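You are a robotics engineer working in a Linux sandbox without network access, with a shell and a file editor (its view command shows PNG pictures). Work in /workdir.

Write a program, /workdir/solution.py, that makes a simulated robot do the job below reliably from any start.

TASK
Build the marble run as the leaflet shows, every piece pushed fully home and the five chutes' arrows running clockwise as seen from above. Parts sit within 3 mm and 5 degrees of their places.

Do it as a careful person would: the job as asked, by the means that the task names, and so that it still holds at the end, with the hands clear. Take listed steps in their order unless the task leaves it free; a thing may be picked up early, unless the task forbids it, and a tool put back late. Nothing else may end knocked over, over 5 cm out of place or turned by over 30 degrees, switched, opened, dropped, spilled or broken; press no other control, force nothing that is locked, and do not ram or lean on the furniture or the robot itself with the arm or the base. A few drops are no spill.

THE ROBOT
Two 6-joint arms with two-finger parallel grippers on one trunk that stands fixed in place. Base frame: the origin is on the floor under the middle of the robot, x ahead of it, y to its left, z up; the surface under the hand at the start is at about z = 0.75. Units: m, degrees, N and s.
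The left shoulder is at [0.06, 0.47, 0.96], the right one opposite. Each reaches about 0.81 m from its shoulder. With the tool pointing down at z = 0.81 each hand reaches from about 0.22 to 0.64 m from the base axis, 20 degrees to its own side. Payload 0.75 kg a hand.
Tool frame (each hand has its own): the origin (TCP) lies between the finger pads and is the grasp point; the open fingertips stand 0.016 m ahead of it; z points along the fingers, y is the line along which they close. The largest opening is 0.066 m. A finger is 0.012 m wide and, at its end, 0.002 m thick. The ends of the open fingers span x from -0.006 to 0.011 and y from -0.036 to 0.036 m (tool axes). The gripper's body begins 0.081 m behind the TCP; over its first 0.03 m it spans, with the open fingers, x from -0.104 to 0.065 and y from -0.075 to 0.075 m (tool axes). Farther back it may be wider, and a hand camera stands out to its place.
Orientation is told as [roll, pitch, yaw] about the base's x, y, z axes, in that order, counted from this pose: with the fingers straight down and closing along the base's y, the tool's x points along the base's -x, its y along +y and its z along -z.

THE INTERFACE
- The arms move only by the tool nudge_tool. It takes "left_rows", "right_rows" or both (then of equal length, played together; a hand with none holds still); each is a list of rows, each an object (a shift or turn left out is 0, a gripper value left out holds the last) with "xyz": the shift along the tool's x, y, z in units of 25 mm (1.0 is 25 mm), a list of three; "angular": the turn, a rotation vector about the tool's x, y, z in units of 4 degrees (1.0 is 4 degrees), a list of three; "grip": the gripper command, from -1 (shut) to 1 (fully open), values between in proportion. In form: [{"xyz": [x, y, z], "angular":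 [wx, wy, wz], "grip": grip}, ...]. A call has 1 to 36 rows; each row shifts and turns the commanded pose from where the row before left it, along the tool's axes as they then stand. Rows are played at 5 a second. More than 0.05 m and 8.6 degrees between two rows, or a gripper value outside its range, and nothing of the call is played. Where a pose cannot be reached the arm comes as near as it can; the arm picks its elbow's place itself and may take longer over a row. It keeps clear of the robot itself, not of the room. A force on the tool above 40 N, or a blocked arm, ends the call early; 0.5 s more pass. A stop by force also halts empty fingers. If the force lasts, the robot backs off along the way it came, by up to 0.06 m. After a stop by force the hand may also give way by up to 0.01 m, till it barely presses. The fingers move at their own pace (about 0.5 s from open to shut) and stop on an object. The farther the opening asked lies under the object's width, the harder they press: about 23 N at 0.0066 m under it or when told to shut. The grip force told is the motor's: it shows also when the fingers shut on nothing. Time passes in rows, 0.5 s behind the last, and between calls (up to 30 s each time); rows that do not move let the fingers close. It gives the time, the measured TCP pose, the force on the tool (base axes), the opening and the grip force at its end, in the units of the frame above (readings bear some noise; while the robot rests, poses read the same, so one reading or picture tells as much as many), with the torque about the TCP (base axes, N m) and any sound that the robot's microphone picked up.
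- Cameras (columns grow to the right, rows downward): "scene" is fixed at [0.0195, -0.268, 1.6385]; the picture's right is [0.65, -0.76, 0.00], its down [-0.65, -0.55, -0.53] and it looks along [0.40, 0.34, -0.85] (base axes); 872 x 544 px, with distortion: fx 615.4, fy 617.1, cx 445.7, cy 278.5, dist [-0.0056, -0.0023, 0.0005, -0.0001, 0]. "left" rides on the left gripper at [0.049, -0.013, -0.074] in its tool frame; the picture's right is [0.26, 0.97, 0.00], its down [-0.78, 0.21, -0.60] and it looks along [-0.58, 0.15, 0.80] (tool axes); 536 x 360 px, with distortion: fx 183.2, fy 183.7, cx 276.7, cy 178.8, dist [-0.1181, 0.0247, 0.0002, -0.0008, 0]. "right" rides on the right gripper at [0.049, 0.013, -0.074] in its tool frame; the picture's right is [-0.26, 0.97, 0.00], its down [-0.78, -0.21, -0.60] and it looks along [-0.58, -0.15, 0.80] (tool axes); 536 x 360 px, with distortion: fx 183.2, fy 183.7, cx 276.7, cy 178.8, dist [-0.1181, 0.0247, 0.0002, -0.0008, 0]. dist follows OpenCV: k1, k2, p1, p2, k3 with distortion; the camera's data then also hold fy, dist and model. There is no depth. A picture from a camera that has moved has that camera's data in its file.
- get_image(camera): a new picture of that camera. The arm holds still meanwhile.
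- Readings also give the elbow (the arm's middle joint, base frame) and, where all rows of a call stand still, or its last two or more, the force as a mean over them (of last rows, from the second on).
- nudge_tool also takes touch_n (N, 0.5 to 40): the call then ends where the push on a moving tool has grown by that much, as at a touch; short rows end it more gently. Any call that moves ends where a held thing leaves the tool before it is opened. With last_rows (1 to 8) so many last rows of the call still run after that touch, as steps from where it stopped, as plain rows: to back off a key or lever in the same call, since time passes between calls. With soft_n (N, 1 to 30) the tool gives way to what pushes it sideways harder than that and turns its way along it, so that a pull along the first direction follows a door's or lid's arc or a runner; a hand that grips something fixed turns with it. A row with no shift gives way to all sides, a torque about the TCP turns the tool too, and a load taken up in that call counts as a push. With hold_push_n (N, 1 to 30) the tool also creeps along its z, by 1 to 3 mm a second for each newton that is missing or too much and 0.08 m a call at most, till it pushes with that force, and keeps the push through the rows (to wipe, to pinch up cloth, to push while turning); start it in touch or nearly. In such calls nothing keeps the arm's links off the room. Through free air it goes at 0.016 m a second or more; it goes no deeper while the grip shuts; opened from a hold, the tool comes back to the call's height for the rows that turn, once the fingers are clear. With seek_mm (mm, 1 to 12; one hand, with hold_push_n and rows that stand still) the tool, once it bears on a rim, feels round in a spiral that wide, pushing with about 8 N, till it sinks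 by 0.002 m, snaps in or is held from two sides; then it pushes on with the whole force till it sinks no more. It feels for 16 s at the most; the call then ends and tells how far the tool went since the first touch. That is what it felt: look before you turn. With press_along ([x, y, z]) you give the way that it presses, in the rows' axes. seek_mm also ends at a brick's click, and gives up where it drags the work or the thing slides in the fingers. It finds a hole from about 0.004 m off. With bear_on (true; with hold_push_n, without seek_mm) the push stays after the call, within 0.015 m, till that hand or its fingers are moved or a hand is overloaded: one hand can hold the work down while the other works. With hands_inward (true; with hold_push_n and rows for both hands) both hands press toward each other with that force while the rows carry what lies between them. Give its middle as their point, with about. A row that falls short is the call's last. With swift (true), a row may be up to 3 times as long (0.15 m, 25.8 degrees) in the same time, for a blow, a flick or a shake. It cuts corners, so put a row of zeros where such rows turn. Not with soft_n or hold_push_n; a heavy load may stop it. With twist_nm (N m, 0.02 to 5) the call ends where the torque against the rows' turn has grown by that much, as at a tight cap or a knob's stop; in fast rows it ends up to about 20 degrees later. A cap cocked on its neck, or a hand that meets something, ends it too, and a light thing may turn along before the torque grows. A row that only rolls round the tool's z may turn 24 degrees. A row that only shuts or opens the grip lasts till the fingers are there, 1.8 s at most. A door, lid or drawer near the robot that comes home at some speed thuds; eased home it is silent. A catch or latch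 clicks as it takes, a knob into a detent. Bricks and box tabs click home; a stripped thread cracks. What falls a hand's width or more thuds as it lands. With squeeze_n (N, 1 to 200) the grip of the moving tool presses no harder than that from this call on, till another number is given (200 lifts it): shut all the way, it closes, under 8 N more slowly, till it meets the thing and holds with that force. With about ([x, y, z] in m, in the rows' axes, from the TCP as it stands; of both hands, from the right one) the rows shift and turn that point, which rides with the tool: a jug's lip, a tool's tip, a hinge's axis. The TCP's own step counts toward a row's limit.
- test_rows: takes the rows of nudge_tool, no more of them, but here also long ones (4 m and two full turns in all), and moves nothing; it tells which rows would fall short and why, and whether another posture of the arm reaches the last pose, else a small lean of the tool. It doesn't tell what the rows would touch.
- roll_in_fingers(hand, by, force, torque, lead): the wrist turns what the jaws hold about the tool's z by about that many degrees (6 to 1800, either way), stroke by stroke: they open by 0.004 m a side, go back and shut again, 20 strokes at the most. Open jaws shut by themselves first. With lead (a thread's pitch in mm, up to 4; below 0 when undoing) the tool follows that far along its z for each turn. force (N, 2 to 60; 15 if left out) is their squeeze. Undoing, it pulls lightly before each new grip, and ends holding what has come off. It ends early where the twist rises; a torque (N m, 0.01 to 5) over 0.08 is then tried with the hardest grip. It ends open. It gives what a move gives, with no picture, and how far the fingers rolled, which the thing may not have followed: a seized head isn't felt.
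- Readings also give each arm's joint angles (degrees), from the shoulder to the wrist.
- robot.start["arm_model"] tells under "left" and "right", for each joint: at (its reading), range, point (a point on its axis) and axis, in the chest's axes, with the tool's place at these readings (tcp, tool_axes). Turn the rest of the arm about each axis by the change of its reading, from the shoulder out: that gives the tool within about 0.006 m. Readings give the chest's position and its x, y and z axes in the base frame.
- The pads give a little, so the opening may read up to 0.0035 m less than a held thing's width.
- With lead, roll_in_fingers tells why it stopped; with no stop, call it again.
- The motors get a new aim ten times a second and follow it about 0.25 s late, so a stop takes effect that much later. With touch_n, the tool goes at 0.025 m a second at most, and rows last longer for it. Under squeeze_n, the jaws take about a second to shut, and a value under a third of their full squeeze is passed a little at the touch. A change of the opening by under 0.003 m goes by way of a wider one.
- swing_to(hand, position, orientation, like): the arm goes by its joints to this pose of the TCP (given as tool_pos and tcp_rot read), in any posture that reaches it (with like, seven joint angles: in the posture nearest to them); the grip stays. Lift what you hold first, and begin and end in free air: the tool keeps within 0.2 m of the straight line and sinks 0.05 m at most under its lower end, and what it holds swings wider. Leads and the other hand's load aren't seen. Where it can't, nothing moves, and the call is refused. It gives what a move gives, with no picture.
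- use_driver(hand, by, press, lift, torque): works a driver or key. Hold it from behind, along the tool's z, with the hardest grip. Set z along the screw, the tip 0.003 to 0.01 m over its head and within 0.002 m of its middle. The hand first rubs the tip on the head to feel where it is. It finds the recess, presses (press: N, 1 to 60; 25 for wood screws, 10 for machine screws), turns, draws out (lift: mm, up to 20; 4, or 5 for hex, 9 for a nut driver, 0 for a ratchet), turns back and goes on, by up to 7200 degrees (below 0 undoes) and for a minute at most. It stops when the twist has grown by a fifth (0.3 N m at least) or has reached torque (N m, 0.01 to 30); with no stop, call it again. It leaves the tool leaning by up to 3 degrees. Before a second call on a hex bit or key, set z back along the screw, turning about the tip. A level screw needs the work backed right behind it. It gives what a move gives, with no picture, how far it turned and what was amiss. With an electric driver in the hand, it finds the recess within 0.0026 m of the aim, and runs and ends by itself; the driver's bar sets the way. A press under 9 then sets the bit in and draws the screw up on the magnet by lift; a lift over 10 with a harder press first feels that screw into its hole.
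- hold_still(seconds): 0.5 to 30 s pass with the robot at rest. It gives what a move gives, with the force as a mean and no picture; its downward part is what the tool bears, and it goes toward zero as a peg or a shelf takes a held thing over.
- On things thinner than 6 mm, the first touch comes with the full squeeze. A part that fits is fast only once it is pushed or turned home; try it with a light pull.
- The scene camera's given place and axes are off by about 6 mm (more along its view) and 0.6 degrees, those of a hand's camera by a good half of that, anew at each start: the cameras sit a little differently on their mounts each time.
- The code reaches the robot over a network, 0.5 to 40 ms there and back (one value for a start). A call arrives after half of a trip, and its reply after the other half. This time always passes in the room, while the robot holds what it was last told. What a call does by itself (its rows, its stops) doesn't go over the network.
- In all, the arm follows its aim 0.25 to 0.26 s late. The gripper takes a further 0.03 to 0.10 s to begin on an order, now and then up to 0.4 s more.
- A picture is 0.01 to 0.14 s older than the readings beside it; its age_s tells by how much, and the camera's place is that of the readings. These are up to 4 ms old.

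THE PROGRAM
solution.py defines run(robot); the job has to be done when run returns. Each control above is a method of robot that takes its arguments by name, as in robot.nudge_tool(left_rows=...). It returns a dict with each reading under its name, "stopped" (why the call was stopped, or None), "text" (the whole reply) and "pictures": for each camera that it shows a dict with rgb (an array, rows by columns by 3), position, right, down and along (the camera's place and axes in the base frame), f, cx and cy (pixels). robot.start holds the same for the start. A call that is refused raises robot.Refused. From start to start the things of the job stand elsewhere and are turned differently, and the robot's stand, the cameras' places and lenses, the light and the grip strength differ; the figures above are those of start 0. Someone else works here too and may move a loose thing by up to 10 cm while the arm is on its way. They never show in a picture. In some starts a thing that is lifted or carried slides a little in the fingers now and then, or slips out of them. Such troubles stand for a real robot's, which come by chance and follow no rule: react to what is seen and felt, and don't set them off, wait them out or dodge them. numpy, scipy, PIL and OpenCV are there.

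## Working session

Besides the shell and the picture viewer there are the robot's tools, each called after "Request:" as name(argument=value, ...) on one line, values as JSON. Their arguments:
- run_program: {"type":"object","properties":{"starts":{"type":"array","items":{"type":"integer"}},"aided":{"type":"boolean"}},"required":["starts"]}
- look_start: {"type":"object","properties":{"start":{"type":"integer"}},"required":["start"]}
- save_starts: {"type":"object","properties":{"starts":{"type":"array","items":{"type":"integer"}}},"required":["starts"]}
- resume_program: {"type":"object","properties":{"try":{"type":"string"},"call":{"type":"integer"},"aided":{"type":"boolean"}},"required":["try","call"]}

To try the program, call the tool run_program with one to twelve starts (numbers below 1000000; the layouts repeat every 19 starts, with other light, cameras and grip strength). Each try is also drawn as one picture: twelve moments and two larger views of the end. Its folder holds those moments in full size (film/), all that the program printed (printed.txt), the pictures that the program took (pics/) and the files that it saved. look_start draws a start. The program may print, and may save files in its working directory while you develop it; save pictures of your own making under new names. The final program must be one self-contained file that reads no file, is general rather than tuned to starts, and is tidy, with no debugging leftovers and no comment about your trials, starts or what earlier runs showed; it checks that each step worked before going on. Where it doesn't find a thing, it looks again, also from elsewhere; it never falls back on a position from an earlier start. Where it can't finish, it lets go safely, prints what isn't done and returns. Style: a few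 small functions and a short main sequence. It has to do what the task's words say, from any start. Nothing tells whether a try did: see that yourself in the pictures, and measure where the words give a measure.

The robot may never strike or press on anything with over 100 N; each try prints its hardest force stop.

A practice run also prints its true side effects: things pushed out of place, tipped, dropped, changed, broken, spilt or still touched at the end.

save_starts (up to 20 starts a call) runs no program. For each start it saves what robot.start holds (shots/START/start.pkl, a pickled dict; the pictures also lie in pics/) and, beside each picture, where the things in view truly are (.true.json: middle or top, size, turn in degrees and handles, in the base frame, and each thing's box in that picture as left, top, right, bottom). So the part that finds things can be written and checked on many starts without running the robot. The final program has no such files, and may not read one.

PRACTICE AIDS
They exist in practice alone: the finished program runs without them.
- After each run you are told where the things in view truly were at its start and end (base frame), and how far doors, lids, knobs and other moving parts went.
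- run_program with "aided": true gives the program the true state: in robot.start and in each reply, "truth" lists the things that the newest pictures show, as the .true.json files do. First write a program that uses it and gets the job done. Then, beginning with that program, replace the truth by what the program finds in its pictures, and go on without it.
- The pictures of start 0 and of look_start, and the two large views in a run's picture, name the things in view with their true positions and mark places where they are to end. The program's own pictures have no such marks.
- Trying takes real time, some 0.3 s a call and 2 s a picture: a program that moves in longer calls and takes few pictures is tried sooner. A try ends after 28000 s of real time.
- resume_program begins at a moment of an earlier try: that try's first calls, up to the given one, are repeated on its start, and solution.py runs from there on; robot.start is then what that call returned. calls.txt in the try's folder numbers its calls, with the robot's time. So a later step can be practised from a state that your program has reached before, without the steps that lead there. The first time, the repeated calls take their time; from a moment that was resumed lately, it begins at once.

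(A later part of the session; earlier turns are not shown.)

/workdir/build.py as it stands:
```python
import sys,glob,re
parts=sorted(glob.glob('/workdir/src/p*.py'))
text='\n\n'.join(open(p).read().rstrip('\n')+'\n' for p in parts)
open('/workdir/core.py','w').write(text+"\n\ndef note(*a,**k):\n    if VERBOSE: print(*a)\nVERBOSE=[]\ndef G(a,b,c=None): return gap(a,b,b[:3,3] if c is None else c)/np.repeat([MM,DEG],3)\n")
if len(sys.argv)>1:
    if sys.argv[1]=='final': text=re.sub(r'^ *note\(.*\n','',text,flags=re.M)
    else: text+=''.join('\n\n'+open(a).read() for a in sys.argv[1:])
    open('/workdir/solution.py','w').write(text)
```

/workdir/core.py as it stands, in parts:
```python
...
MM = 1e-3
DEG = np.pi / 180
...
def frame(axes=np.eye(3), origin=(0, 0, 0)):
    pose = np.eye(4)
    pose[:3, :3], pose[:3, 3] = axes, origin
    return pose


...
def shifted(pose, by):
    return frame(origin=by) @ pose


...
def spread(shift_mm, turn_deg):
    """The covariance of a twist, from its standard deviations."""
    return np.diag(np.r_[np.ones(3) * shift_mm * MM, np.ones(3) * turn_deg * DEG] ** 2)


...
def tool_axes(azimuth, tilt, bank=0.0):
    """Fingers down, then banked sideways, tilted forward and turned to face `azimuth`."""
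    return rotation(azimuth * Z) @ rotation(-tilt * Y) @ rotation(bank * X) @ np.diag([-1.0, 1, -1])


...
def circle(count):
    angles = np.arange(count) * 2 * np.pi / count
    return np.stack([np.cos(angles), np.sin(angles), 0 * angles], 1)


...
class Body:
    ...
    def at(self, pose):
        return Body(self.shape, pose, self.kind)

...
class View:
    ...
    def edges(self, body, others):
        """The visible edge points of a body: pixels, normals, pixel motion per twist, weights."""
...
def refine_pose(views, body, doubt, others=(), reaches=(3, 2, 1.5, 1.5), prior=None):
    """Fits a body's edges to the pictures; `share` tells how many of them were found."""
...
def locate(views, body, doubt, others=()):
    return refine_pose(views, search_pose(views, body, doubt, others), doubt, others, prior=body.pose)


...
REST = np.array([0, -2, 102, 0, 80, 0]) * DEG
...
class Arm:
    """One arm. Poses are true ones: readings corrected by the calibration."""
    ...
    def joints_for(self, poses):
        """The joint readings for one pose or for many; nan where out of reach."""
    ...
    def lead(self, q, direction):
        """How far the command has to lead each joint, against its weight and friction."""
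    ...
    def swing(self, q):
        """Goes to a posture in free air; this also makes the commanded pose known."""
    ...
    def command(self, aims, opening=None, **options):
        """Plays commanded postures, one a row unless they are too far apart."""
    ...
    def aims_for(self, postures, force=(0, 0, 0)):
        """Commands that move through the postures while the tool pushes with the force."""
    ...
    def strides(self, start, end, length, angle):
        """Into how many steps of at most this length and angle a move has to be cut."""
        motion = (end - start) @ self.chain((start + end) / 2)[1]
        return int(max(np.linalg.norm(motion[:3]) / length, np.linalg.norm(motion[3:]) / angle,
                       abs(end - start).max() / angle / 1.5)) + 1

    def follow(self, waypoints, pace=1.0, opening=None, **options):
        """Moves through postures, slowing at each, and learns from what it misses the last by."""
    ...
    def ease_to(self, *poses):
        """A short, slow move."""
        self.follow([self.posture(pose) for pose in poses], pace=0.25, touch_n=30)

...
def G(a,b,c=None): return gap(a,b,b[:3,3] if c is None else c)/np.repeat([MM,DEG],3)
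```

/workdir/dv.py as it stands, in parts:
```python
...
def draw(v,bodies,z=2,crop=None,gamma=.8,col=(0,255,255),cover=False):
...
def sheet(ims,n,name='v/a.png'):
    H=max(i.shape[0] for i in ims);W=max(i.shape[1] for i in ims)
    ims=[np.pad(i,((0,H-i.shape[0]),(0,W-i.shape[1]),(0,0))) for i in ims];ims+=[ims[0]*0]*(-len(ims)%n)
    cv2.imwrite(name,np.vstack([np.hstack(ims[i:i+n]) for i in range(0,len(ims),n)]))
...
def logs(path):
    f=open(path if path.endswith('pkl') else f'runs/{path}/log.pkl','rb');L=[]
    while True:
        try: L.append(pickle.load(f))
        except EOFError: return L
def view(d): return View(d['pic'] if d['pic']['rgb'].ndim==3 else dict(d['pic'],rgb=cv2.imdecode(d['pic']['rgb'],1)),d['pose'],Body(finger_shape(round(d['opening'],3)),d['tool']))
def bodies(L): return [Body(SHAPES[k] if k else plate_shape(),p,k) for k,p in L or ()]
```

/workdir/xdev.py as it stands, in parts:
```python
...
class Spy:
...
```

Request:
run_program(starts=[0,16,13], aided=true)

```text
start 0: the program ran to its end; ended at 822 s after 475 calls; force stops 0; side effects: none; picture: runs/014_start0/film.png
truly, at the start (base frame, m): finish dish middle [0.387, 0.129, 0.778], turned -87.0 degrees; blue chute middle [0.522, 0.275, 0.778], turned -175.0 degrees; red chute middle [0.375, -0.055, 0.778], turned 93.0 degrees; yellow chute middle [0.45, 0.385, 0.778], turned 88.0 degrees; purple chute middle [0.515, 0.39, 0.778], turned -92.0 degrees; orange chute middle [0.347, 0.281, 0.778], turned 85.0 degrees; column tube middle [0.585, -0.114, 0.778], turned -174.0 degrees; column tube middle [0.58, -0.063, 0.778], turned -90.0 degrees; column tube middle [0.576, -0.164, 0.778], turned 97.0 degrees; column tube middle [0.479, -0.152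, 0.778], turned 91.0 degrees; column tube middle [0.336, -0.16, 0.778], turned -40.0 degrees; column tube middle [0.287, 0.061, 0.765], turned -95.0 degrees; column tube middle [0.302, -0.092, 0.772], turned 35.0 degrees; column tube middle [0.529, -0.073, 0.778], turned 1.0 degrees; column tube middle [0.642, 0.305, 0.772], turned -71.0 degrees; column tube middle [0.375, 0.434, 0.778], turned -73.0 degrees
truly, at the end (base frame, m): finish dish middle [0.494, 0.155, 0.786], turned -46.0 degrees; blue chute middle [0.465, 0.134, 0.822], turned 90.0 degrees; red chute middle [0.514, 0.083, 0.857], turned 179.0 degrees; yellow chute middle [0.565, 0.133, 0.893], turned -91.0 degrees; purple chute middle [0.515, 0.183, 0.929], turned 0.0 degrees; orange chute middle [0.465, 0.133, 0.965], turned 90.0 degrees; column tube middle [0.465, 0.183, 0.893], turned 164.0 degrees; column tube middle [0.464, 0.083, 0.893], turned -89.0 degrees; column tube middle [0.565, 0.183, 0.857], turned -139.0 degrees; column tube middle [0.465, 0.184, 0.857], turned -92.0 degrees; column tube middle [0.465, 0.083, 0.929], turned 74.0 degrees; column tube middle [0.465, 0.084, 0.786], turned 97.0 degrees; column tube middle [0.564, 0.083, 0.822], turned 57.0 degrees; column tube middle [0.565, 0.083, 0.786], turned -78.0 degrees; column tube middle [0.565, 0.184, 0.786], turned -138.0 degrees; marble funnel middle [0.464, 0.082, 1.001], turned 24.0 degrees
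The marble run is built.
calls 475 cpu 37

start 16: the program ran to its end; ended at 975 s after 573 calls; force stops 0; side effects: none; picture: runs/014_start16/film.png
truly, at the start (base frame, m): finish dish middle [0.383, 0.032, 0.778], turned 101.0 degrees; blue chute middle [0.58, 0.285, 0.778], turned -88.0 degrees; red chute middle [0.321, -0.202, 0.775], turned -71.0 degrees; yellow chute middle [0.45, 0.285, 0.778], turned 88.0 degrees; purple chute middle [0.515, 0.29, 0.778], turned -92.0 degrees; orange chute middle [0.388, 0.3, 0.778], turned 100.0 degrees; column tube middle [0.549, -0.101, 0.778], turned 103.0 degrees; column tube middle [0.58, -0.163, 0.778], turned -90.0 degrees; column tube middle [0.58, -0.226, 0.778], turned -90.0 degrees; column tube middle [0.317, 0.144, 0.772], turned -43.0 degrees; column tube middle [0.503, -0.15, 0.778], turned -1.0 degrees; column tube middle [0.514, -0.226, 0.778], turned -90.0 degrees; column tube middle [0.416, -0.234, 0.778], turned -101.0 degrees; column tube middle [0.448, -0.163, 0.778], turned -90.0 degrees; column tube middle [0.654, 0.142, 0.772], turned 66.0 degrees; column tube middle [0.299, -0.002, 0.772], turned 177.0 degrees
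truly, at the end (base frame, m): finish dish middle [0.498, 0.051, 0.786], turned -45.0 degrees; blue chute middle [0.468, 0.03, 0.822], turned 90.0 degrees; orange chute middle [0.469, 0.029, 0.965], turned 90.0 degrees; column tube middle [0.468, -0.021, 0.929], turned 46.0 degrees; column tube middle [0.468, -0.02, 0.893], turned -70.0 degrees; column tube middle [0.569, -0.02, 0.822], turned -115.0 degrees; column tube middle [0.569, 0.08, 0.786], turned -81.0 degrees; column tube middle [0.469, -0.02, 0.786], turned -7.0 degrees; column tube middle [0.568, -0.02, 0.786], turned -133.0 degrees; column tube middle [0.469, 0.079, 0.857], turned -130.0 degrees; column tube middle [0.568, 0.08, 0.857], turned 103.0 degrees; column tube middle [0.569, 0.08, 0.822], turned -122.0 degrees; spire middle [0.469, 0.079, 1.001], turned 96.0 degrees; kitchen scale tare button middle [0.584, -0.475, 0.769], slid to -0.0 (shut 0.0, open 0.002); jack plug middle [0.61, 0.542, 0.755], turned -91.0 degrees; kitchen scale middle [0.67, -0.42, 0.759], turned -90.0 degrees
truly, parts that move: kitchen scale tare button slides from 0 (shut) to 2 (open) mm: -0 at the start, -0 to -0 on the way, -0 at the end
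Trying again: the dish piece isn't where it was
Trying again: stopped in row 14 (left hand): the held thing left the tool; the commanded pose is now the measured one
Not finished: no funnel piece within reach
calls 573 cpu 35

start 13: the program ran to its end; ended at 1522 s after 757 calls; force stops 0; side effects: run spire is still touched; picture: runs/014_start13/film.png
truly, at the start (base frame, m): finish dish middle [0.341, -0.036, 0.778], turned 118.0 degrees; blue chute middle [0.58, 0.235, 0.778], turned -88.0 degrees; red chute middle [0.375, -0.205, 0.778], turned 93.0 degrees; yellow chute middle [0.45, 0.235, 0.778], turned 88.0 degrees; purple chute middle [0.515, 0.24, 0.778], turned -92.0 degrees; orange chute middle [0.38, 0.235, 0.778], turned -87.0 degrees; column tube middle [0.527, -0.286, 0.778], turned 94.0 degrees; column tube middle [0.574, -0.15, 0.778], turned 99.0 degrees; column tube middle [0.58, -0.276, 0.778], turned -90.0 degrees; column tube middle [0.482, -0.158, 0.778], turned 1.0 degrees; column tube middle [0.481, -0.224, 0.778], turned 96.0 degrees; column tube middle [0.437, -0.273, 0.778], turned 97.0 degrees; column tube middle [0.302, -0.146, 0.772], turned -179.0 degrees; column tube middle [0.363, -0.304, 0.778], turned 71.0 degrees; column tube middle [0.663, 0.102, 0.772], turned 140.0 degrees; column tube middle [0.299, 0.237, 0.772], turned 121.0 degrees
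truly, at the end (base frame, m): finish dish middle [0.499, 0.001, 0.786], turned -45.0 degrees; blue chute middle [0.471, -0.021, 0.822], turned 90.0 degrees; red chute middle [0.521, -0.07, 0.858], turned -180.0 degrees; yellow chute middle [0.57, -0.02, 0.893], turned -90.0 degrees; purple chute middle [0.519, 0.03, 0.929], turned 0.0 degrees; orange chute middle [0.47, -0.021, 0.965], turned 91.0 degrees; column tube middle [0.57, -0.07, 0.786], turned 155.0 degrees; column tube middle [0.471, -0.071, 0.894], turned 59.0 degrees; column tube middle [0.471, -0.07, 0.786], turned -96.0 degrees; column tube middle [0.571, -0.071, 0.822], turned 52.0 degrees; column tube middle [0.571, 0.03, 0.822], turned 25.0 degrees; column tube middle [0.47, 0.029, 0.893], turned 120.0 degrees; column tube middle [0.47, 0.029, 0.857], turned 160.0 degrees; column tube middle [0.471, -0.071, 0.93], turned 135.0 degrees; column tube middle [0.57, 0.03, 0.786], turned 2.0 degrees; marble funnel middle [0.301, 0.094, 0.77], turned 105.0 degrees
Trying again: the tube piece isn't where it was
Trying again: the tower isn't as expected
Trying again: the tower isn't as expected
Trying again: the tower isn't as expected
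Trying again: the tower isn't as expected
Trying again: the tower isn't as expected
Trying again: the tower isn't as expected
Trying again: the tower isn't as expected
Trying again: the tower isn't as expected
Trying again: the tower isn't as expected
Trying again: the tower isn't as expected
Trying again: the tower isn't as expected
Trying again: the tower isn't as expected
Trying again: the tower isn't as expected
Trying again: the tower isn't as expected
Trying again: the tower isn't as expected
Trying again: the tower isn't as expected
Trying again: the tower isn't as expected
Trying again: the tower isn't as expected
Not finished: the arm fell short
calls 757 cpu 57
```

View /workdir/runs/014_start0/film.png

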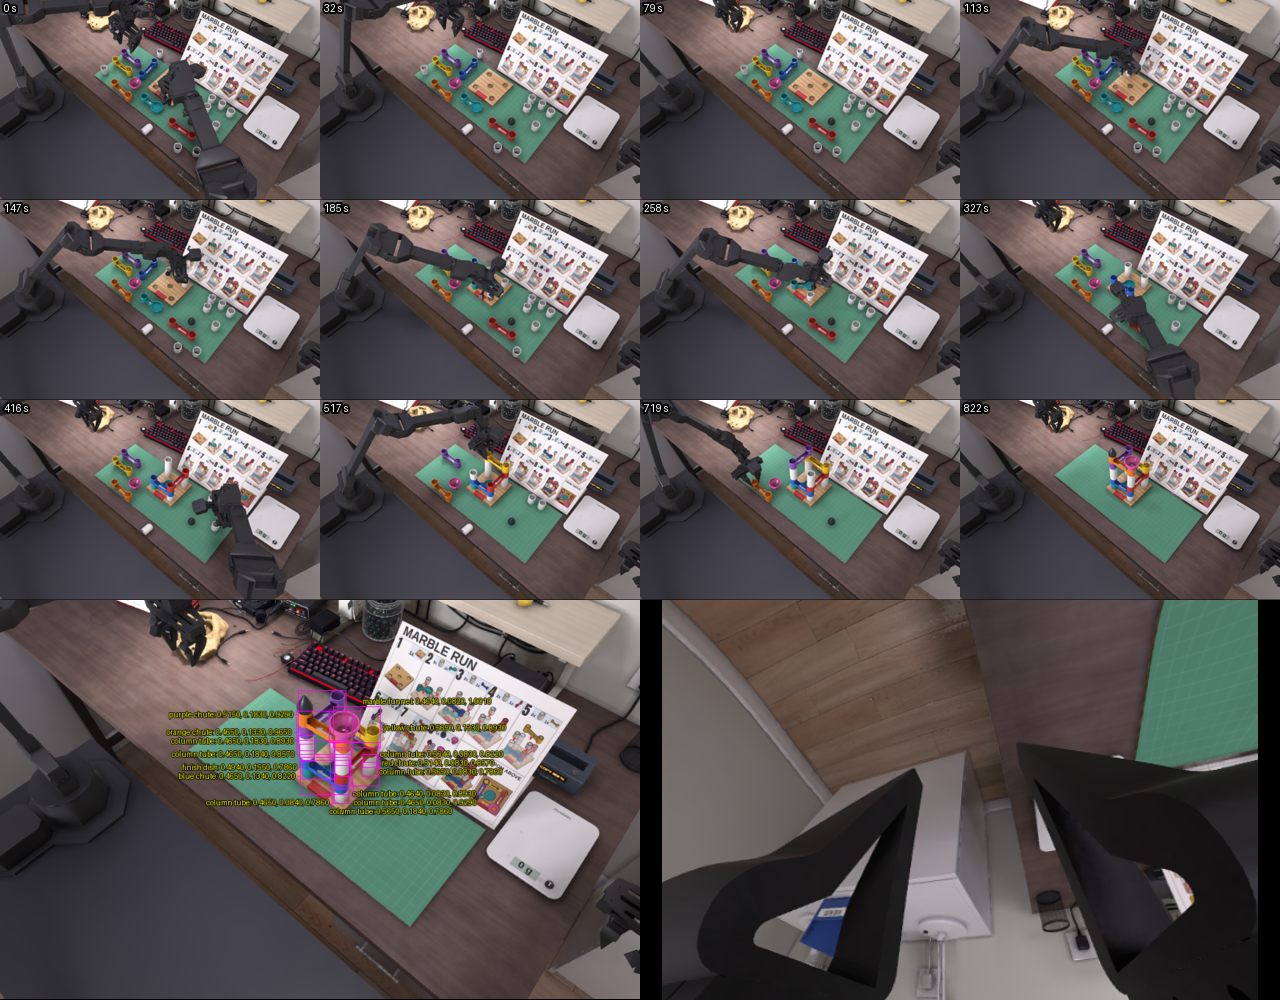

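```bash
cd /workdir; grep -n -E "plan|SETB|#" runs/014_start0/notes.txt | cut -c1-120 | head -8; awk '$1>=20 && $1<=100' runs/014_start0/notes.txt | cut -c1-150 | head -70
```

```text
3:47 plan tube left cost 0.3 pick 0.1 hold 0 tilt 20 az 180 from [364. 407. 780.] up 1.0 SEAT
24:71 plan tube left cost 0.6 pick 0.1 hold 0 tilt 28 az 135 from [635. 287. 773.] up 1.0 SEAT
40:90 plan dish left cost 0.6 pick 0.1 hold 0 tilt 20 az 0 from [387. 103. 774.] up 1.0 SEAT
55:108 plan tube left cost 0.4 pick 0.1 hold 0 tilt 20 az 75 from [ 310. -121.  773.] up 1.0 SEAT
76:132 plan tube left cost 2.0 pick 1.4 hold 0 tilt 35 az 90 from [ 346. -187.  779.] up 1.0 SEAT
97:156 plan tube left cost 3.5 pick 2.5 hold 0 tilt 41 az 120 from [536. -94. 778.] up 1.0 SEAT
118:180 plan blue left cost 0.5 pick 0.3 hold 1 tilt 20 az 180 from [516. 253. 779.] up 1.0 SEAT
134:200 plan tube right cost 4.5 pick 0.1 hold 0 tilt 20 az 210 from [ 586. -183.  778.] up 1.0 to [376.  17. 778.] up 1
26 calibrated left 10 11 True [0.  0.1 0.3 1.9 2.  2.1] [ -4. -40.   0.]
47 calibrated right 10 11 True [ 0.1 -0.3  0.2 -0.8  1.2  1.5] [ 25. -35.  -1.]
47 plan tube left cost 0.3 pick 0.1 hold 0 tilt 20 az 180 from [364. 407. 780.] up 1.0 SEAT
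49     pick 1.0 90 [-0.4 -0.5 -0.9  0.5 -0.6 -0. ]
51     at [-0.5  0.3 -0.9  0.2 -0.  -0.2]
52     closed 0.0303 [-0.3  0.6 -1.2 -0.  -0.1 -0.3]
54     load [(0.68, 63), (0.7, 63)] [-0.3  0.1  0.2  0.  -0.4 -0. ]
54     seat 0.95 137 [ 0.1 -0.2  0.3  0.1 -0.1 -0. ] [0. 0. 0.]
56     load [(0.78, 63), (0.75, 63)] [-0.1  0.1  0.3 -0.   0.1  0. ]
56     seat 0.94 125 [ 0.  -0.2  0.2  0.1 -0.1 -0. ] [0. 0. 0.]
57       line [ 0.3  0.3 12.2]
58       line [-1.2  0.8  9. ]
59       line [-0.  -1.4 13.2]
60       line [-1.2 -0.7 10.1]
61       line [-2.   0.4  7.4]
62       line [-0.2 -0.9  9.2]
63       line [ 0.1 -0.7  8.9]
64       push 5 0 [0.9 1.2 6.3]
65       push 2 0 [-0.3  0.8  2.6]
66       push 0 3 [-0.5  0.7 -0.1]
67       push 0 8 [-0.6  0.7  0.1]
71     seat 0.94 116 [-0.4  0.5  0.4  0.  -0.   0.2] [0. 0. 0.]
71     check 0.84 82 [-0.  -0.1 -0.1]
71 plan tube left cost 0.6 pick 0.1 hold 0 tilt 28 az 135 from [635. 287. 773.] up 1.0 SEAT
73     pick 0.84 93 [-0.1 -0.3 -0.1 -0.3  0.1 -0. ]
75     at [ 0.7 -0.6  0.2 -0.1  0.  -0.1]
76     closed 0.031 [ 0.7 -0.2 -0.6 -0.1 -0.   0.1]
78     load [(0.72, 68), (0.74, 68)] [-0.2  0.1  0.9  0.2 -0.9 -0.1]
78     seat 0.92 115 [ 0.1 -0.3  0.2  0.  -0.2  0.1] [0. 0. 0.]
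80     load [(0.81, 68), (0.78, 68)] [ 0.1  0.1  0.   0.1  0.2 -0. ]
80     seat 0.92 105 [-0.  -0.1  0.1  0.  -0.1 -0. ] [0. 0. 0.]
81       line [ 1.5 -0.6 12.4]
82       line [ 0.2 -0.2 10.3]
83       push 5 0 [-0.2 -0.6  5.6]
84       push 2 0 [-1.2  0.2  0.6]
85       push 0 3 [-0.4 -0.   0.4]
86       push 0 8 [-0.6 -0.1 -0.1]
90     seat 0.92 93 [-0.7  0.4  0.2  0.1 -0.2  0. ] [0. 0. 0.]
90     check 0.8 84 [-0.1  0.   0.3]
90 plan dish left cost 0.6 pick 0.1 hold 0 tilt 20 az 0 from [387. 103. 774.] up 1.0 SEAT
92     pick 0.72 185 [ 0.3 -0.2 -0.6  0.4  0.2  0.2]
94     at [-0.3  0.3  0.2 -0.  -0.1  0.2]
95     closed 0.0312 [-1.1 -0.  -0.8 -0.2 -0.  -0. ]
97     load [(0.62, 123), (0.65, 125)] [-0.5  0.1  0.7 -0.1 -0.9  0.1]
97     seat 0.71 193 [-0.6  0.7  0.1  0.   0.1 -0.2] [0. 0. 0. 0. 0. 0.]
99     load [(0.61, 122), (0.67, 124)] [-0.   0.2  0.7  0.4 -0.2 -0.2]
99     seat 0.76 180 [ 0.2 -0.  -0.3  0.1  0.  -0.1] [0. 0. 0. 0. 0. 0.]
100       line [-0.   0.2 11.4  0.1  0.4 11.8]
```

```bash
cd /workdir; grep -E "plan|SETB|#|forget|searched" runs/014_start16/notes.txt | cut -c1-150 | tail -12; echo; tail -12 runs/014_start16/notes.txt | cut -c1-150; echo;  grep -E "plan|SETB|#|forget|searched" runs/014_start13/notes.txt | cut -c1-150 | sed -n '18,32p'; tail -5 runs/014_start13/notes.txt | cut -c1-350; for r in 0 16 13; do grep -E " seat " runs/014_start$r/notes.txt | awk '{printf "%s ",$3}'; echo; grep -c "push 5" runs/014_start$r/notes.txt; done
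```

```text
388 SETBACK stopped in row 14 (left hand): the held thing left the tool; the commanded pose is now the measured one
411   searched left missing []
411 plan purple left cost 13.5 pick 2.8 hold 4 tilt 75 az 90 from [561. 344. 772.] up -0.0 to [514. 361. 778.] up 1.0
423 plan purple left cost 2.2 pick 0.3 hold 0 tilt 10 az 0 from [513. 360. 777.] up 1.0 SEAT
442 plan tube right cost 0.8 pick 0.2 hold 0 tilt 35 az 225 from [540. -66. 778.] up 1.0 SEAT
462 plan orange left cost 0.5 pick 0.1 hold 1 tilt 28 az 180 from [379. 335. 778.] up 1.0 SEAT
487 plan spire right cost 2.3 pick 0.3 hold 0 tilt 47 az 315 from [ 385. -138.  773.] up 1.0 SEAT
508 plan funnel left cost 1.4 pick 0.2 hold 0 tilt 41 az 0 from [401. 190. 783.] up 1.0 SEAT
531    # ['heard: thud']
552   searched left missing ['funnel']
573   searched right missing []
573 SETBACK no funnel piece within reach

524       line [-0.7 -0.7 13.1]
525       line [-0.9 -1.  13.4]
526       push 5 0 [ 0.8 -0.5  1.5]
527       push 2 0 [ 0.9 -0.8  1.4]
528       push 0 3 [ 0.6 -0.7  1.2]
529       push 0 8 [-1.8  0.2  1.3]
531    # ['heard: thud']
533     seat 0.47 277 [ 5.2  2.8  4.   0.1 -0.5  0.9] [0.  8.8 0. ]
533     check 0.24 140 [ -9.2 -15.8   2.2]
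552   searched left missing ['funnel']
573   searched right missing []
573 SETBACK no funnel piece within reach

369 plan tube right cost 0.5 pick 0.1 hold 0 tilt 28 az 225 from [ 271. -135.  772.] up 1.0 SEAT
389 plan tube right cost 0.8 pick 0.2 hold 0 tilt 35 az 240 from [ 551. -135.  778.] up 1.0 SEAT
413 plan purple left cost 0.5 pick 0.1 hold 0 tilt 28 az 0 from [527. 259. 778.] up 1.0 SEAT
435 plan tube left cost 3.4 pick 2.5 hold 0 tilt 41 az 150 from [662. 108. 773.] up 1.0 SEAT
459 plan orange left cost 0.8 pick 0.2 hold 1 tilt 35 az 180 from [392. 266. 778.] up 1.0 SEAT
485 plan spire right cost 0.9 pick 0.2 hold 0 tilt 35 az 300 from [ 272. -207.  766.] up 1.0 SEAT
496 SETBACK the tower isn't as expected
503 plan spire right cost 2.0 pick 0.3 hold 0 tilt 41 az 285 from [ 270. -208.  769.] up 1.0 SEAT
513 SETBACK the tower isn't as expected
520 plan spire right cost 1.8 pick 0.3 hold 0 tilt 41 az 285 from [ 270. -208.  769.] up 1.0 SEAT
528 SETBACK the tower isn't as expected
534 plan spire right cost 3.8 pick 0.3 hold 0 tilt 41 az 285 from [ 268. -209.  769.] up 1.0 SEAT
542 SETBACK the tower isn't as expected
548 plan spire right cost 4.6 pick 0.3 hold 0 tilt 41 az 285 from [ 264. -209.  769.] up 1.0 SEAT
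556 SETBACK the tower isn't as expected
752     closed 0.0303 [-0.9 -0.5  0.1  0.2  0.2 -0.3]
755     load [(0.71, 48), (0.71, 48)] [ 0.5  0.2  0.2 -0.  -1.2  0. ]
755 SETBACK the tower isn't as expected
756    # ['left hand out of reach, approached as far as the arm can: row 4 (row 4: the arm is stretched; short by 0.007 m and 0.0 degrees)']
757 SETBACK the arm fell short
0.95 0.94 0.94 0.92 0.92 0.92 0.71 0.76 0.7 0.78 0.77 0.8 0.76 0.72 0.75 0.82 0.81 0.82 0.84 0.81 0.85 0.83 0.82 0.86 0.78 0.8 0.79 0.76 0.74 0.74 0.75 0.73 0.68 0.76 0.75 0.76 0.76 0.76 0.78 0.8 0.79 0.8 0.8 0.79 0.76 0.68 0.69 0.71 0.67 0.71 0.67 0.58 0.54 0.47 
18
0.95 0.96 0.97 0.97 0.89 0.99 0.81 0.82 0.86 0.8 0.77 0.73 0.94 0.93 0.92 0.79 0.81 0.83 0.85 0.85 0.82 0.79 0.82 0.82 0.83 0.83 0.83 0.75 0.75 0.76 0.8 0.69 0.76 0.72 0.72 0.72 0.79 0.79 0.82 0.84 0.83 0.81 0.73 0.77 0.71 0.77 0.75 0.8 0.73 0.68 0.72 0.77 0.6 0.47 
18
0.97 0.96 0.99 0.97 0.91 0.98 0.84 0.82 0.82 0.76 0.76 0.77 0.93 0.93 0.92 0.83 0.79 0.8 0.88 0.89 0.86 0.85 0.85 0.89 0.84 0.82 0.79 0.7 0.69 0.71 0.72 0.72 0.71 0.78 0.72 0.74 0.75 0.74 0.73 0.73 0.78 0.8 0.83 0.76 0.76 0.73 0.77 0.77 0.74 0.52 0.54 
17
```

View /workdir/runs/014_start16/film.png

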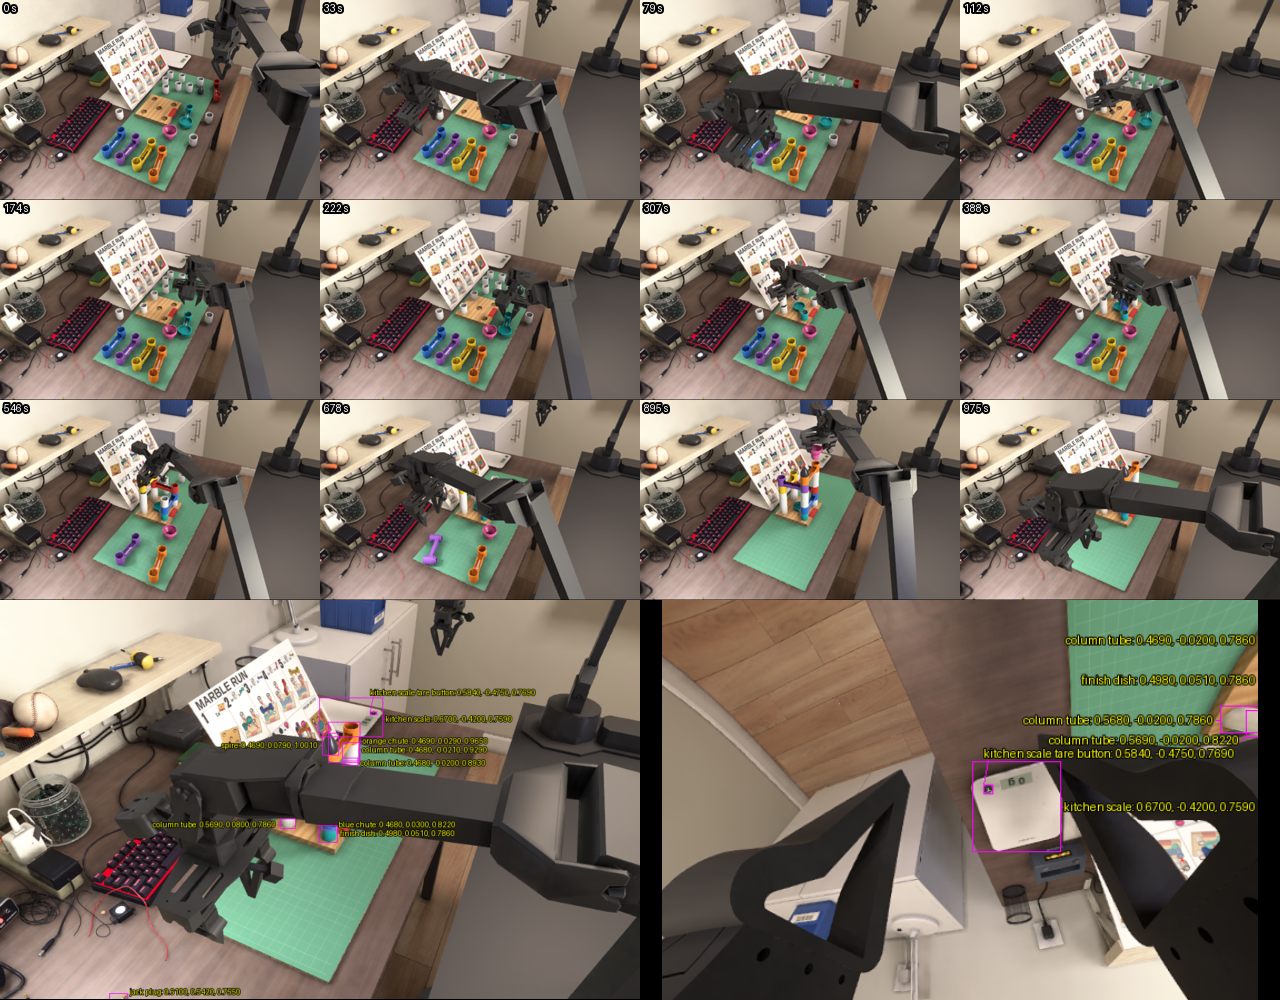

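```bash
cd /workdir; export OMP_NUM_THREADS=1; cat > sh.py <<'E'
from dv import *
import sys
ims=[]
for a in sys.argv[1:]:
    r,ns=a.split(':');L={d['n']:d for d in logs(r)}
    for n in ns.split(','):
        d=L[int(n)];v=view(d);im=draw(v,bodies(d['tower'])+bodies(d['held'])+bodies(d['loose']),1.5)
        cv2.putText(im,a.split(':')[0]+':'+n,(5,18),0,.6,(0,0,255),2);ims.append(im)
sheet(ims,2)
E
awk '$1>=487 && $1<=522' runs/014_start16/notes.txt | grep -v line | cut -c1-130;  awk '$1>=466 && $1<=497' runs/014_start13/notes.txt | grep -v line| cut -c1-130; python sh.py 014_start16:516,518 014_start13:485,496
```

```text
487     seat 0.8 449 [ 1.2  0.3 -0.   0.   0.3 -0.4] [-0.4  0.   0.   0.5 -0.3  0. ]
487     check 0.81 179 [-0.1 -0.3 -0.3 -0.2 -0.3 -1. ]
487 plan spire right cost 2.3 pick 0.3 hold 0 tilt 47 az 315 from [ 385. -138.  773.] up 1.0 SEAT
490     pick 0.76 63 [ 0.1 -0.2  0.8  0.3  0.3  0. ]
492     at [ 1.9 -0.7  0.9  0.2 -0.2 -0.2]
493     closed 0.0303 [ 2.6 -0.7  0.   0.2 -0.3 -0.4]
495     load [(0.43, 46), (0.51, 47)] [ 1.   0.3 -0.4  1.1 -3.4 -1.1]
495     seat 0.73 378 [ 0.2 -0.8 -0.1  0.3 -0.1 -0.1] [ 0.  -0.3  0. ]
497     load [(0.72, 47), (0.7, 47)] [-0.  -0.  -0.   0.1  0.  -0.1]
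497     seat 0.68 336 [-0.7 -1.5  0.2  0.2 -0.1  0.1] [ 0.1 -0.6  0. ]
501       push 5 0 [ 0.4 -0.1  5.5]
502       push 2 0 [0.4 0.7 6. ]
503       push 0 3 [-0.6  0.4  0.2]
504       push 0 8 [-0.1  0.3  0.1]
508     seat 0.72 325 [-1.8 -1.4  0.8  0.4 -0.5  0.2] [ 0.1 -1.4  0. ]
508     check 0.8 50 [ 1.7  2.3 -0.9]
508 plan funnel left cost 1.4 pick 0.2 hold 0 tilt 41 az 0 from [401. 190. 783.] up 1.0 SEAT
511     pick 0.82 143 [ 0.3  0.6 -0.3  0.1 -0.4 -0. ]
513     at [ 0.1 -0.6 -0.2 -0.  -0.2  0.1]
514     closed 0.0542 [-0.1 -0.6 -0.5 -0.1 -0.2  0.1]
516     load [(0.81, 110), (0.81, 110)] [-0.4  0.3  0.7 -0.2 -1.8  0.2]
516     seat 0.77 330 [-4.4 -0.7  2.2  0.1 -0.7 -0. ] [-0.1  2.4 -0.1]
518     load [(0.77, 110), (0.77, 110)] [ 0.   0.1  0.1  0.1  0.  -0.1]
518     seat 0.6 319 [-6.4 -1.   4.9  0.2 -0.8  0.2] [-0.2  5.  -0. ]
468     load [(0.77, 117), (0.74, 119)] [-0.9  0.2 -0.2  0.   0.6  0.1]
468     seat 0.77 497 [ 0.3 -0.6 -0.7 -0.   0.   0.2] [-0.   0.   0.  -0.3 -0.2 -0. ]
470     load [(0.8, 117), (0.79, 117)] [ 0.   0.1 -0.1  0.1  0.  -0. ]
470     seat 0.77 419 [ 0.3 -0.2 -1.   0.2 -0.  -0.1] [ 0.   0.   0.  -0.7 -0.2  0. ]
478       push 5 0 [ 0.5 -1.2  8.5  0.8 -1.3  8.4]
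479       push 2 0 [ 0.4 -1.3  0.2  0.3 -1.3  0.2]
480       push 0 3 [-0.1 -0.5  0.3  0.1 -0.5  0.3]
481       push 0 8 [-0.4  1.9 -1.1 -0.1  1.9  0. ]
485     seat 0.74 403 [-0.1  0.8 -1.7 -0.4 -0.1 -0.3] [ 0.5 -0.1  0.  -1.3 -0.2 -0. ]
485     check 0.82 163 [ 1.  -0.9  1.1  1.3 -0.9  1.1]
485 plan spire right cost 0.9 pick 0.2 hold 0 tilt 35 az 300 from [ 272. -207.  766.] up 1.0 SEAT
489     pick 0.64 64 [-0.5  1.2  0.  -0.5  0.4 -0. ]
491     at [ 1.3  0.2  0.6  0.2 -0.6 -0.2]
492     closed 0.0303 [ 1.   0.3  0.1  0.1 -0.5 -0.2]
494     load [(0.49, 45), (0.75, 44)] [ 0.  -0.1 -2.5  1.6 -7.1 -1.1]
494     seat 0.52 420 [ 0.1  0.9  2.4  0.   0.9 -0.7] [ 0.3 -2.9  0. ]
496     load [(0.7, 43), (0.17, 41)] [ 0.   0.3 -0.1 -0.4 -0.1  0.2]
496 SETBACK the tower isn't as expected
```

View /workdir/v/a.png

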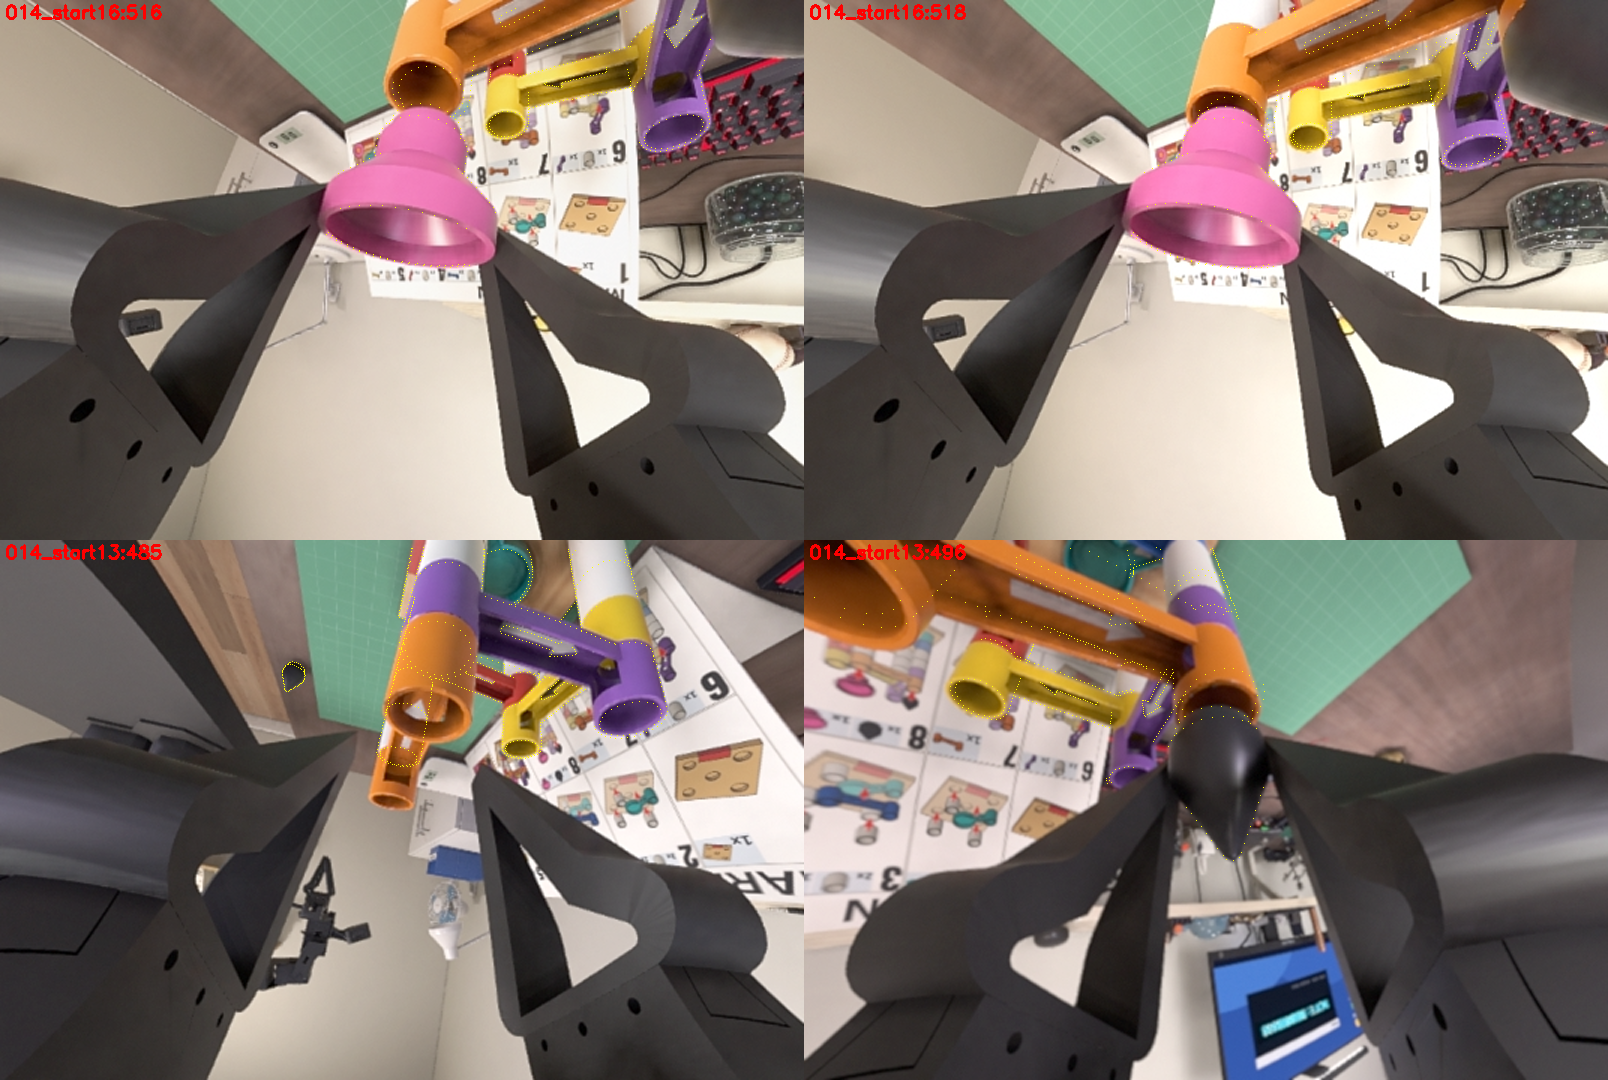

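```bash
cd /workdir; export OMP_NUM_THREADS=1; cat > t1.py <<'E'
from dv import *
ims=[]
for r,ns in (('014_start16',(495,497,516,518)),('014_start13',(494,496))):
    L={d['n']:d for d in logs(r)}
    for n in ns:
        d=L[n];v=view(d);T=bodies(d['tower']);o=[b for b in T if b.kind=='orange'][0];oth=[b for b in T[-6:] if b is not o]+bodies(d['held'])
        for D in (spread([2,2,.02],[.01,.01,1]),spread([2,2,1],[.5,.5,1])):
            f=locate([v],o,D,oth);f=refine_pose([v],f.body,D,oth,prior=o.pose)
            print(n,round(f.share,2),round(f.count),G(f.body.pose,o.pose,o.centre),(f.body.posts/MM).ravel())
        im=draw(v,[],2)
        for u in (v.edges(f.body,oth)[0]+.5)*2-.5: cv2.circle(im,tuple(np.round(u).astype(int)),2,(255,0,0),-1)
        ims.append(im[:330,150:950] if n<500 else im[:330,272:])
sheet(ims,2)
E
python t1.py
```

```text
495 0.84 146 [-0.17 -0.6  -0.   -0.   -0.   -0.52] [458.6   14.61 944.   459.97 114.25 944.  ]
495 0.83 146 [-0.02 -0.54 -0.22  0.01 -0.18 -0.53] [458.81  14.67 943.77 460.2  114.31 943.79]
497 0.71 139 [-0.59 -1.31 -0.    0.   -0.   -0.39] [458.95  14.61 944.   460.19 113.91 944.  ]
497 0.71 139 [-0.53 -1.23 -0.13  0.2  -0.46 -0.24] [459.32  14.76 943.69 460.3  114.07 944.04]
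516 0.79 75 [-2.24 -1.85  0.   -0.   -0.   -0.93] [458.37  15.1  944.   460.1  112.34 944.  ]
516 0.79 73 [-2.52 -1.74  0.39 -0.19 -0.29 -0.88] [458.23  15.13 944.55 459.89 112.37 944.24]
518 0.59 110 [-2.37 -2.35 -0.   -0.   -0.   -0.64] [458.55  15.79 944.   459.81 110.37 944.  ]
518 0.59 110 [-2.27 -2.45 -0.2   0.   -0.26 -0.68] [458.73  15.7  943.8  460.05 110.28 943.8 ]
494 0.59 160 [ 0.65  1.79  0.    0.   -0.    0.34] [455.41 -44.2  944.   463.53  52.58 944.  ]
494 0.6 155 [-0.45  0.72  1.89  0.11 -0.61 -0.08] [454.19 -45.19 945.75 463.02  51.53 946.04]
496 0.41 163 [ 6.49  0.06  0.    0.   -0.    0.31] [455.22 -43.72 944.   464.35  50.16 944.  ]
496 0.47 161 [ 5.33 -0.66  2.    0.18 -0.4  -0.38] [453.65 -44.31 945.82 463.91  49.45 946.19]
```

```bash
cd /workdir; cat > st.py <<'E'
import sys,glob,re,numpy as np
np.set_printoptions(suppress=True,precision=2,linewidth=200)
def vec(l): return np.array(re.findall(r'\[([^\]]*)\]',l)[-1].split(),float)
line={};push={};at=[];chk=[];pk=[];ld=[];seat=[]
for f in glob.glob('runs/'+sys.argv[1]+'/notes.txt'):
    i=0
    for l in open(f):
        w=l.split()
        if w[1]=='line': line.setdefault(i,[]).append(vec(l)[:3]);i+=1
        else: i=0
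        if w[1]=='push': push.setdefault((w[2],w[3]),[]).append(vec(l)[:3])
        if w[1]=='at': at.append(vec(l))
        if w[1]=='check': chk.append([float(w[2]),abs(vec(l)).max()])
        if w[1]=='pick': pk.append(float(w[2]))
        if w[1]=='seat': seat.append(float(w[2]))
        if w[1]=='load': ld.append(max(float(x) for x in re.findall(r'\(([\d.]+),',l)))
for k,v in [*line.items(),*push.items(),('at',at)]: v=np.array(v);print(k,len(v),v.mean(0),v.std(0))
P=[0,1,5,25,50,75,95,99,100]
print('check',np.percentile(chk,P,axis=0).T);print('pick',np.percentile(pk,P));print('load',np.percentile(ld,P));print('seat',np.percentile(seat,P))
for k in list(push)[:2]: print(k,np.histogram(np.array(push[k])[:,2],np.arange(-1,12))[0])
E
python st.py '014*'; sed -n '56,68p' runs/014_start0/calls.txt | cut -c1-200
```

```text
0 53 [ 0.07 -0.25 11.09] [0.84 0.8  1.4 ]
1 43 [-0.13 -0.16 10.29] [0.92 0.89 1.58]
2 39 [ 0.08 -0.05 11.26] [0.97 0.93 1.72]
3 33 [-0.1  -0.01 10.85] [0.94 0.91 1.47]
4 32 [-0.41 -0.02  9.77] [0.89 0.63 1.73]
5 28 [0.1  0.08 9.98] [0.8  0.88 1.6 ]
6 23 [-0.13 -0.04  9.2 ] [0.83 0.81 1.92]
('5', '0') 53 [ 0.1  -0.18  4.98] [0.67 0.77 1.74]
('2', '0') 53 [ 0.18 -0.23  2.47] [0.85 0.73 1.5 ]
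('0', '3') 53 [ 0.27 -0.01 -0.03] [0.97 0.76 1.08]
('0', '8') 53 [-0.08  0.01 -0.3 ] [1.04 1.04 1.05]
at 79 [-0.2  -0.08 -0.25 -0.    0.04 -0.08] [0.94 0.8  1.06 0.23 0.21 0.21]
check [[ 0.24  0.42  0.6   0.72  0.8   0.84  0.9   0.92  0.94]
 [ 0.1   0.15  0.26  0.4   0.6   1.    1.63  8.92 15.8 ]]
pick [0.13 0.19 0.64 0.78 0.82 0.86 0.94 0.98 1.  ]
load [0.51 0.54 0.61 0.66 0.71 0.77 0.86 0.93 1.  ]
seat [0.47 0.5  0.67 0.74 0.79 0.83 0.96 0.98 0.99]
('5', '0') [ 0  1  2  3  5 13 17  7  3  1  1  0]
('2', '0') [ 0  7 14 17  6  5  0  4  0  0  0  0]
56 102.2 s get_image
57 103.1 s nudge_tool
58 103.9 s nudge_tool
59 105.3 s nudge_tool
60 106.9 s nudge_tool
61 107.6 s nudge_tool
62 108.3 s nudge_tool
63 109.1 s nudge_tool
64 110.1 s nudge_tool
65 111.0 s nudge_tool
66 112.0 s nudge_tool
67 113.2 s nudge_tool
68 114.6 s nudge_tool
```

```bash
cd /workdir; cat > x5.py <<'E'
def run(robot):
    robot=Spy(robot);a=Arm(robot,'left');b=Arm(robot,'right');b.swing(REST);a.swing(REST)
    home=frame(tool_axes(-45*DEG,28*DEG),(.5,.05,.9));rnd=np.random.default_rng(1);log=[]
    def raw(aim,n,zeros=0,**o):
        a.command(list(np.linspace(a.aim,aim,n+1)[1:])+[aim]*zeros,**o)
    def tiny(aim,step): return a.strides(a.aim,aim,step*MM,step*.16*DEG)
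    for name in ('touch','touch_notrim','plain','tiny.3','tiny.15','tail','touchtail','swing'):
        E=[];a.trim*=0
        for rep in range(4):
            a.follow([a.joints_for(shifted(home,np.r_[rnd.normal(0,2*MM,2),.03]))]);a.follow([a.joints_for(shifted(home,np.r_[rnd.normal(0,1*MM,2),.016]))]);a.trim*=0
            for h in (13,11.5,10.5,10,9.5):
                g=shifted(home,h*MM*Z);q=a.joints_for(g);q0=a.q
                if name=='touch': a.ease_to(g)
                else:
                    aim=a.aims_for([q])[0]
                    if name=='touch_notrim': raw(aim,1,touch_n=30)
                    if name=='plain': raw(aim,1)
                    if name=='tiny.3': raw(aim,tiny(aim,.3))
                    if name=='tiny.15': raw(aim,tiny(aim,.15))
                    if name in('tail','touchtail'): a.command([aim+(a.aim-aim)*s for s in (.4,.12,.03,.005,0)],**({} if name=='tail' else dict(touch_n=30)))
                    if name=='swing': a.swing(aim-a.lead(q,0))
                E.append(G(a.pose,g));log.append((name,q0,q,a.aim,a.q,a.direction))
        E=np.array(E);print(name,E.mean(0).round(2).tolist(),E.std(0).round(2).tolist())
    pickle.dump(log,open('e.pkl','wb'))
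E
python build.py xdev.py x5.py
```

```text
(no output)
```

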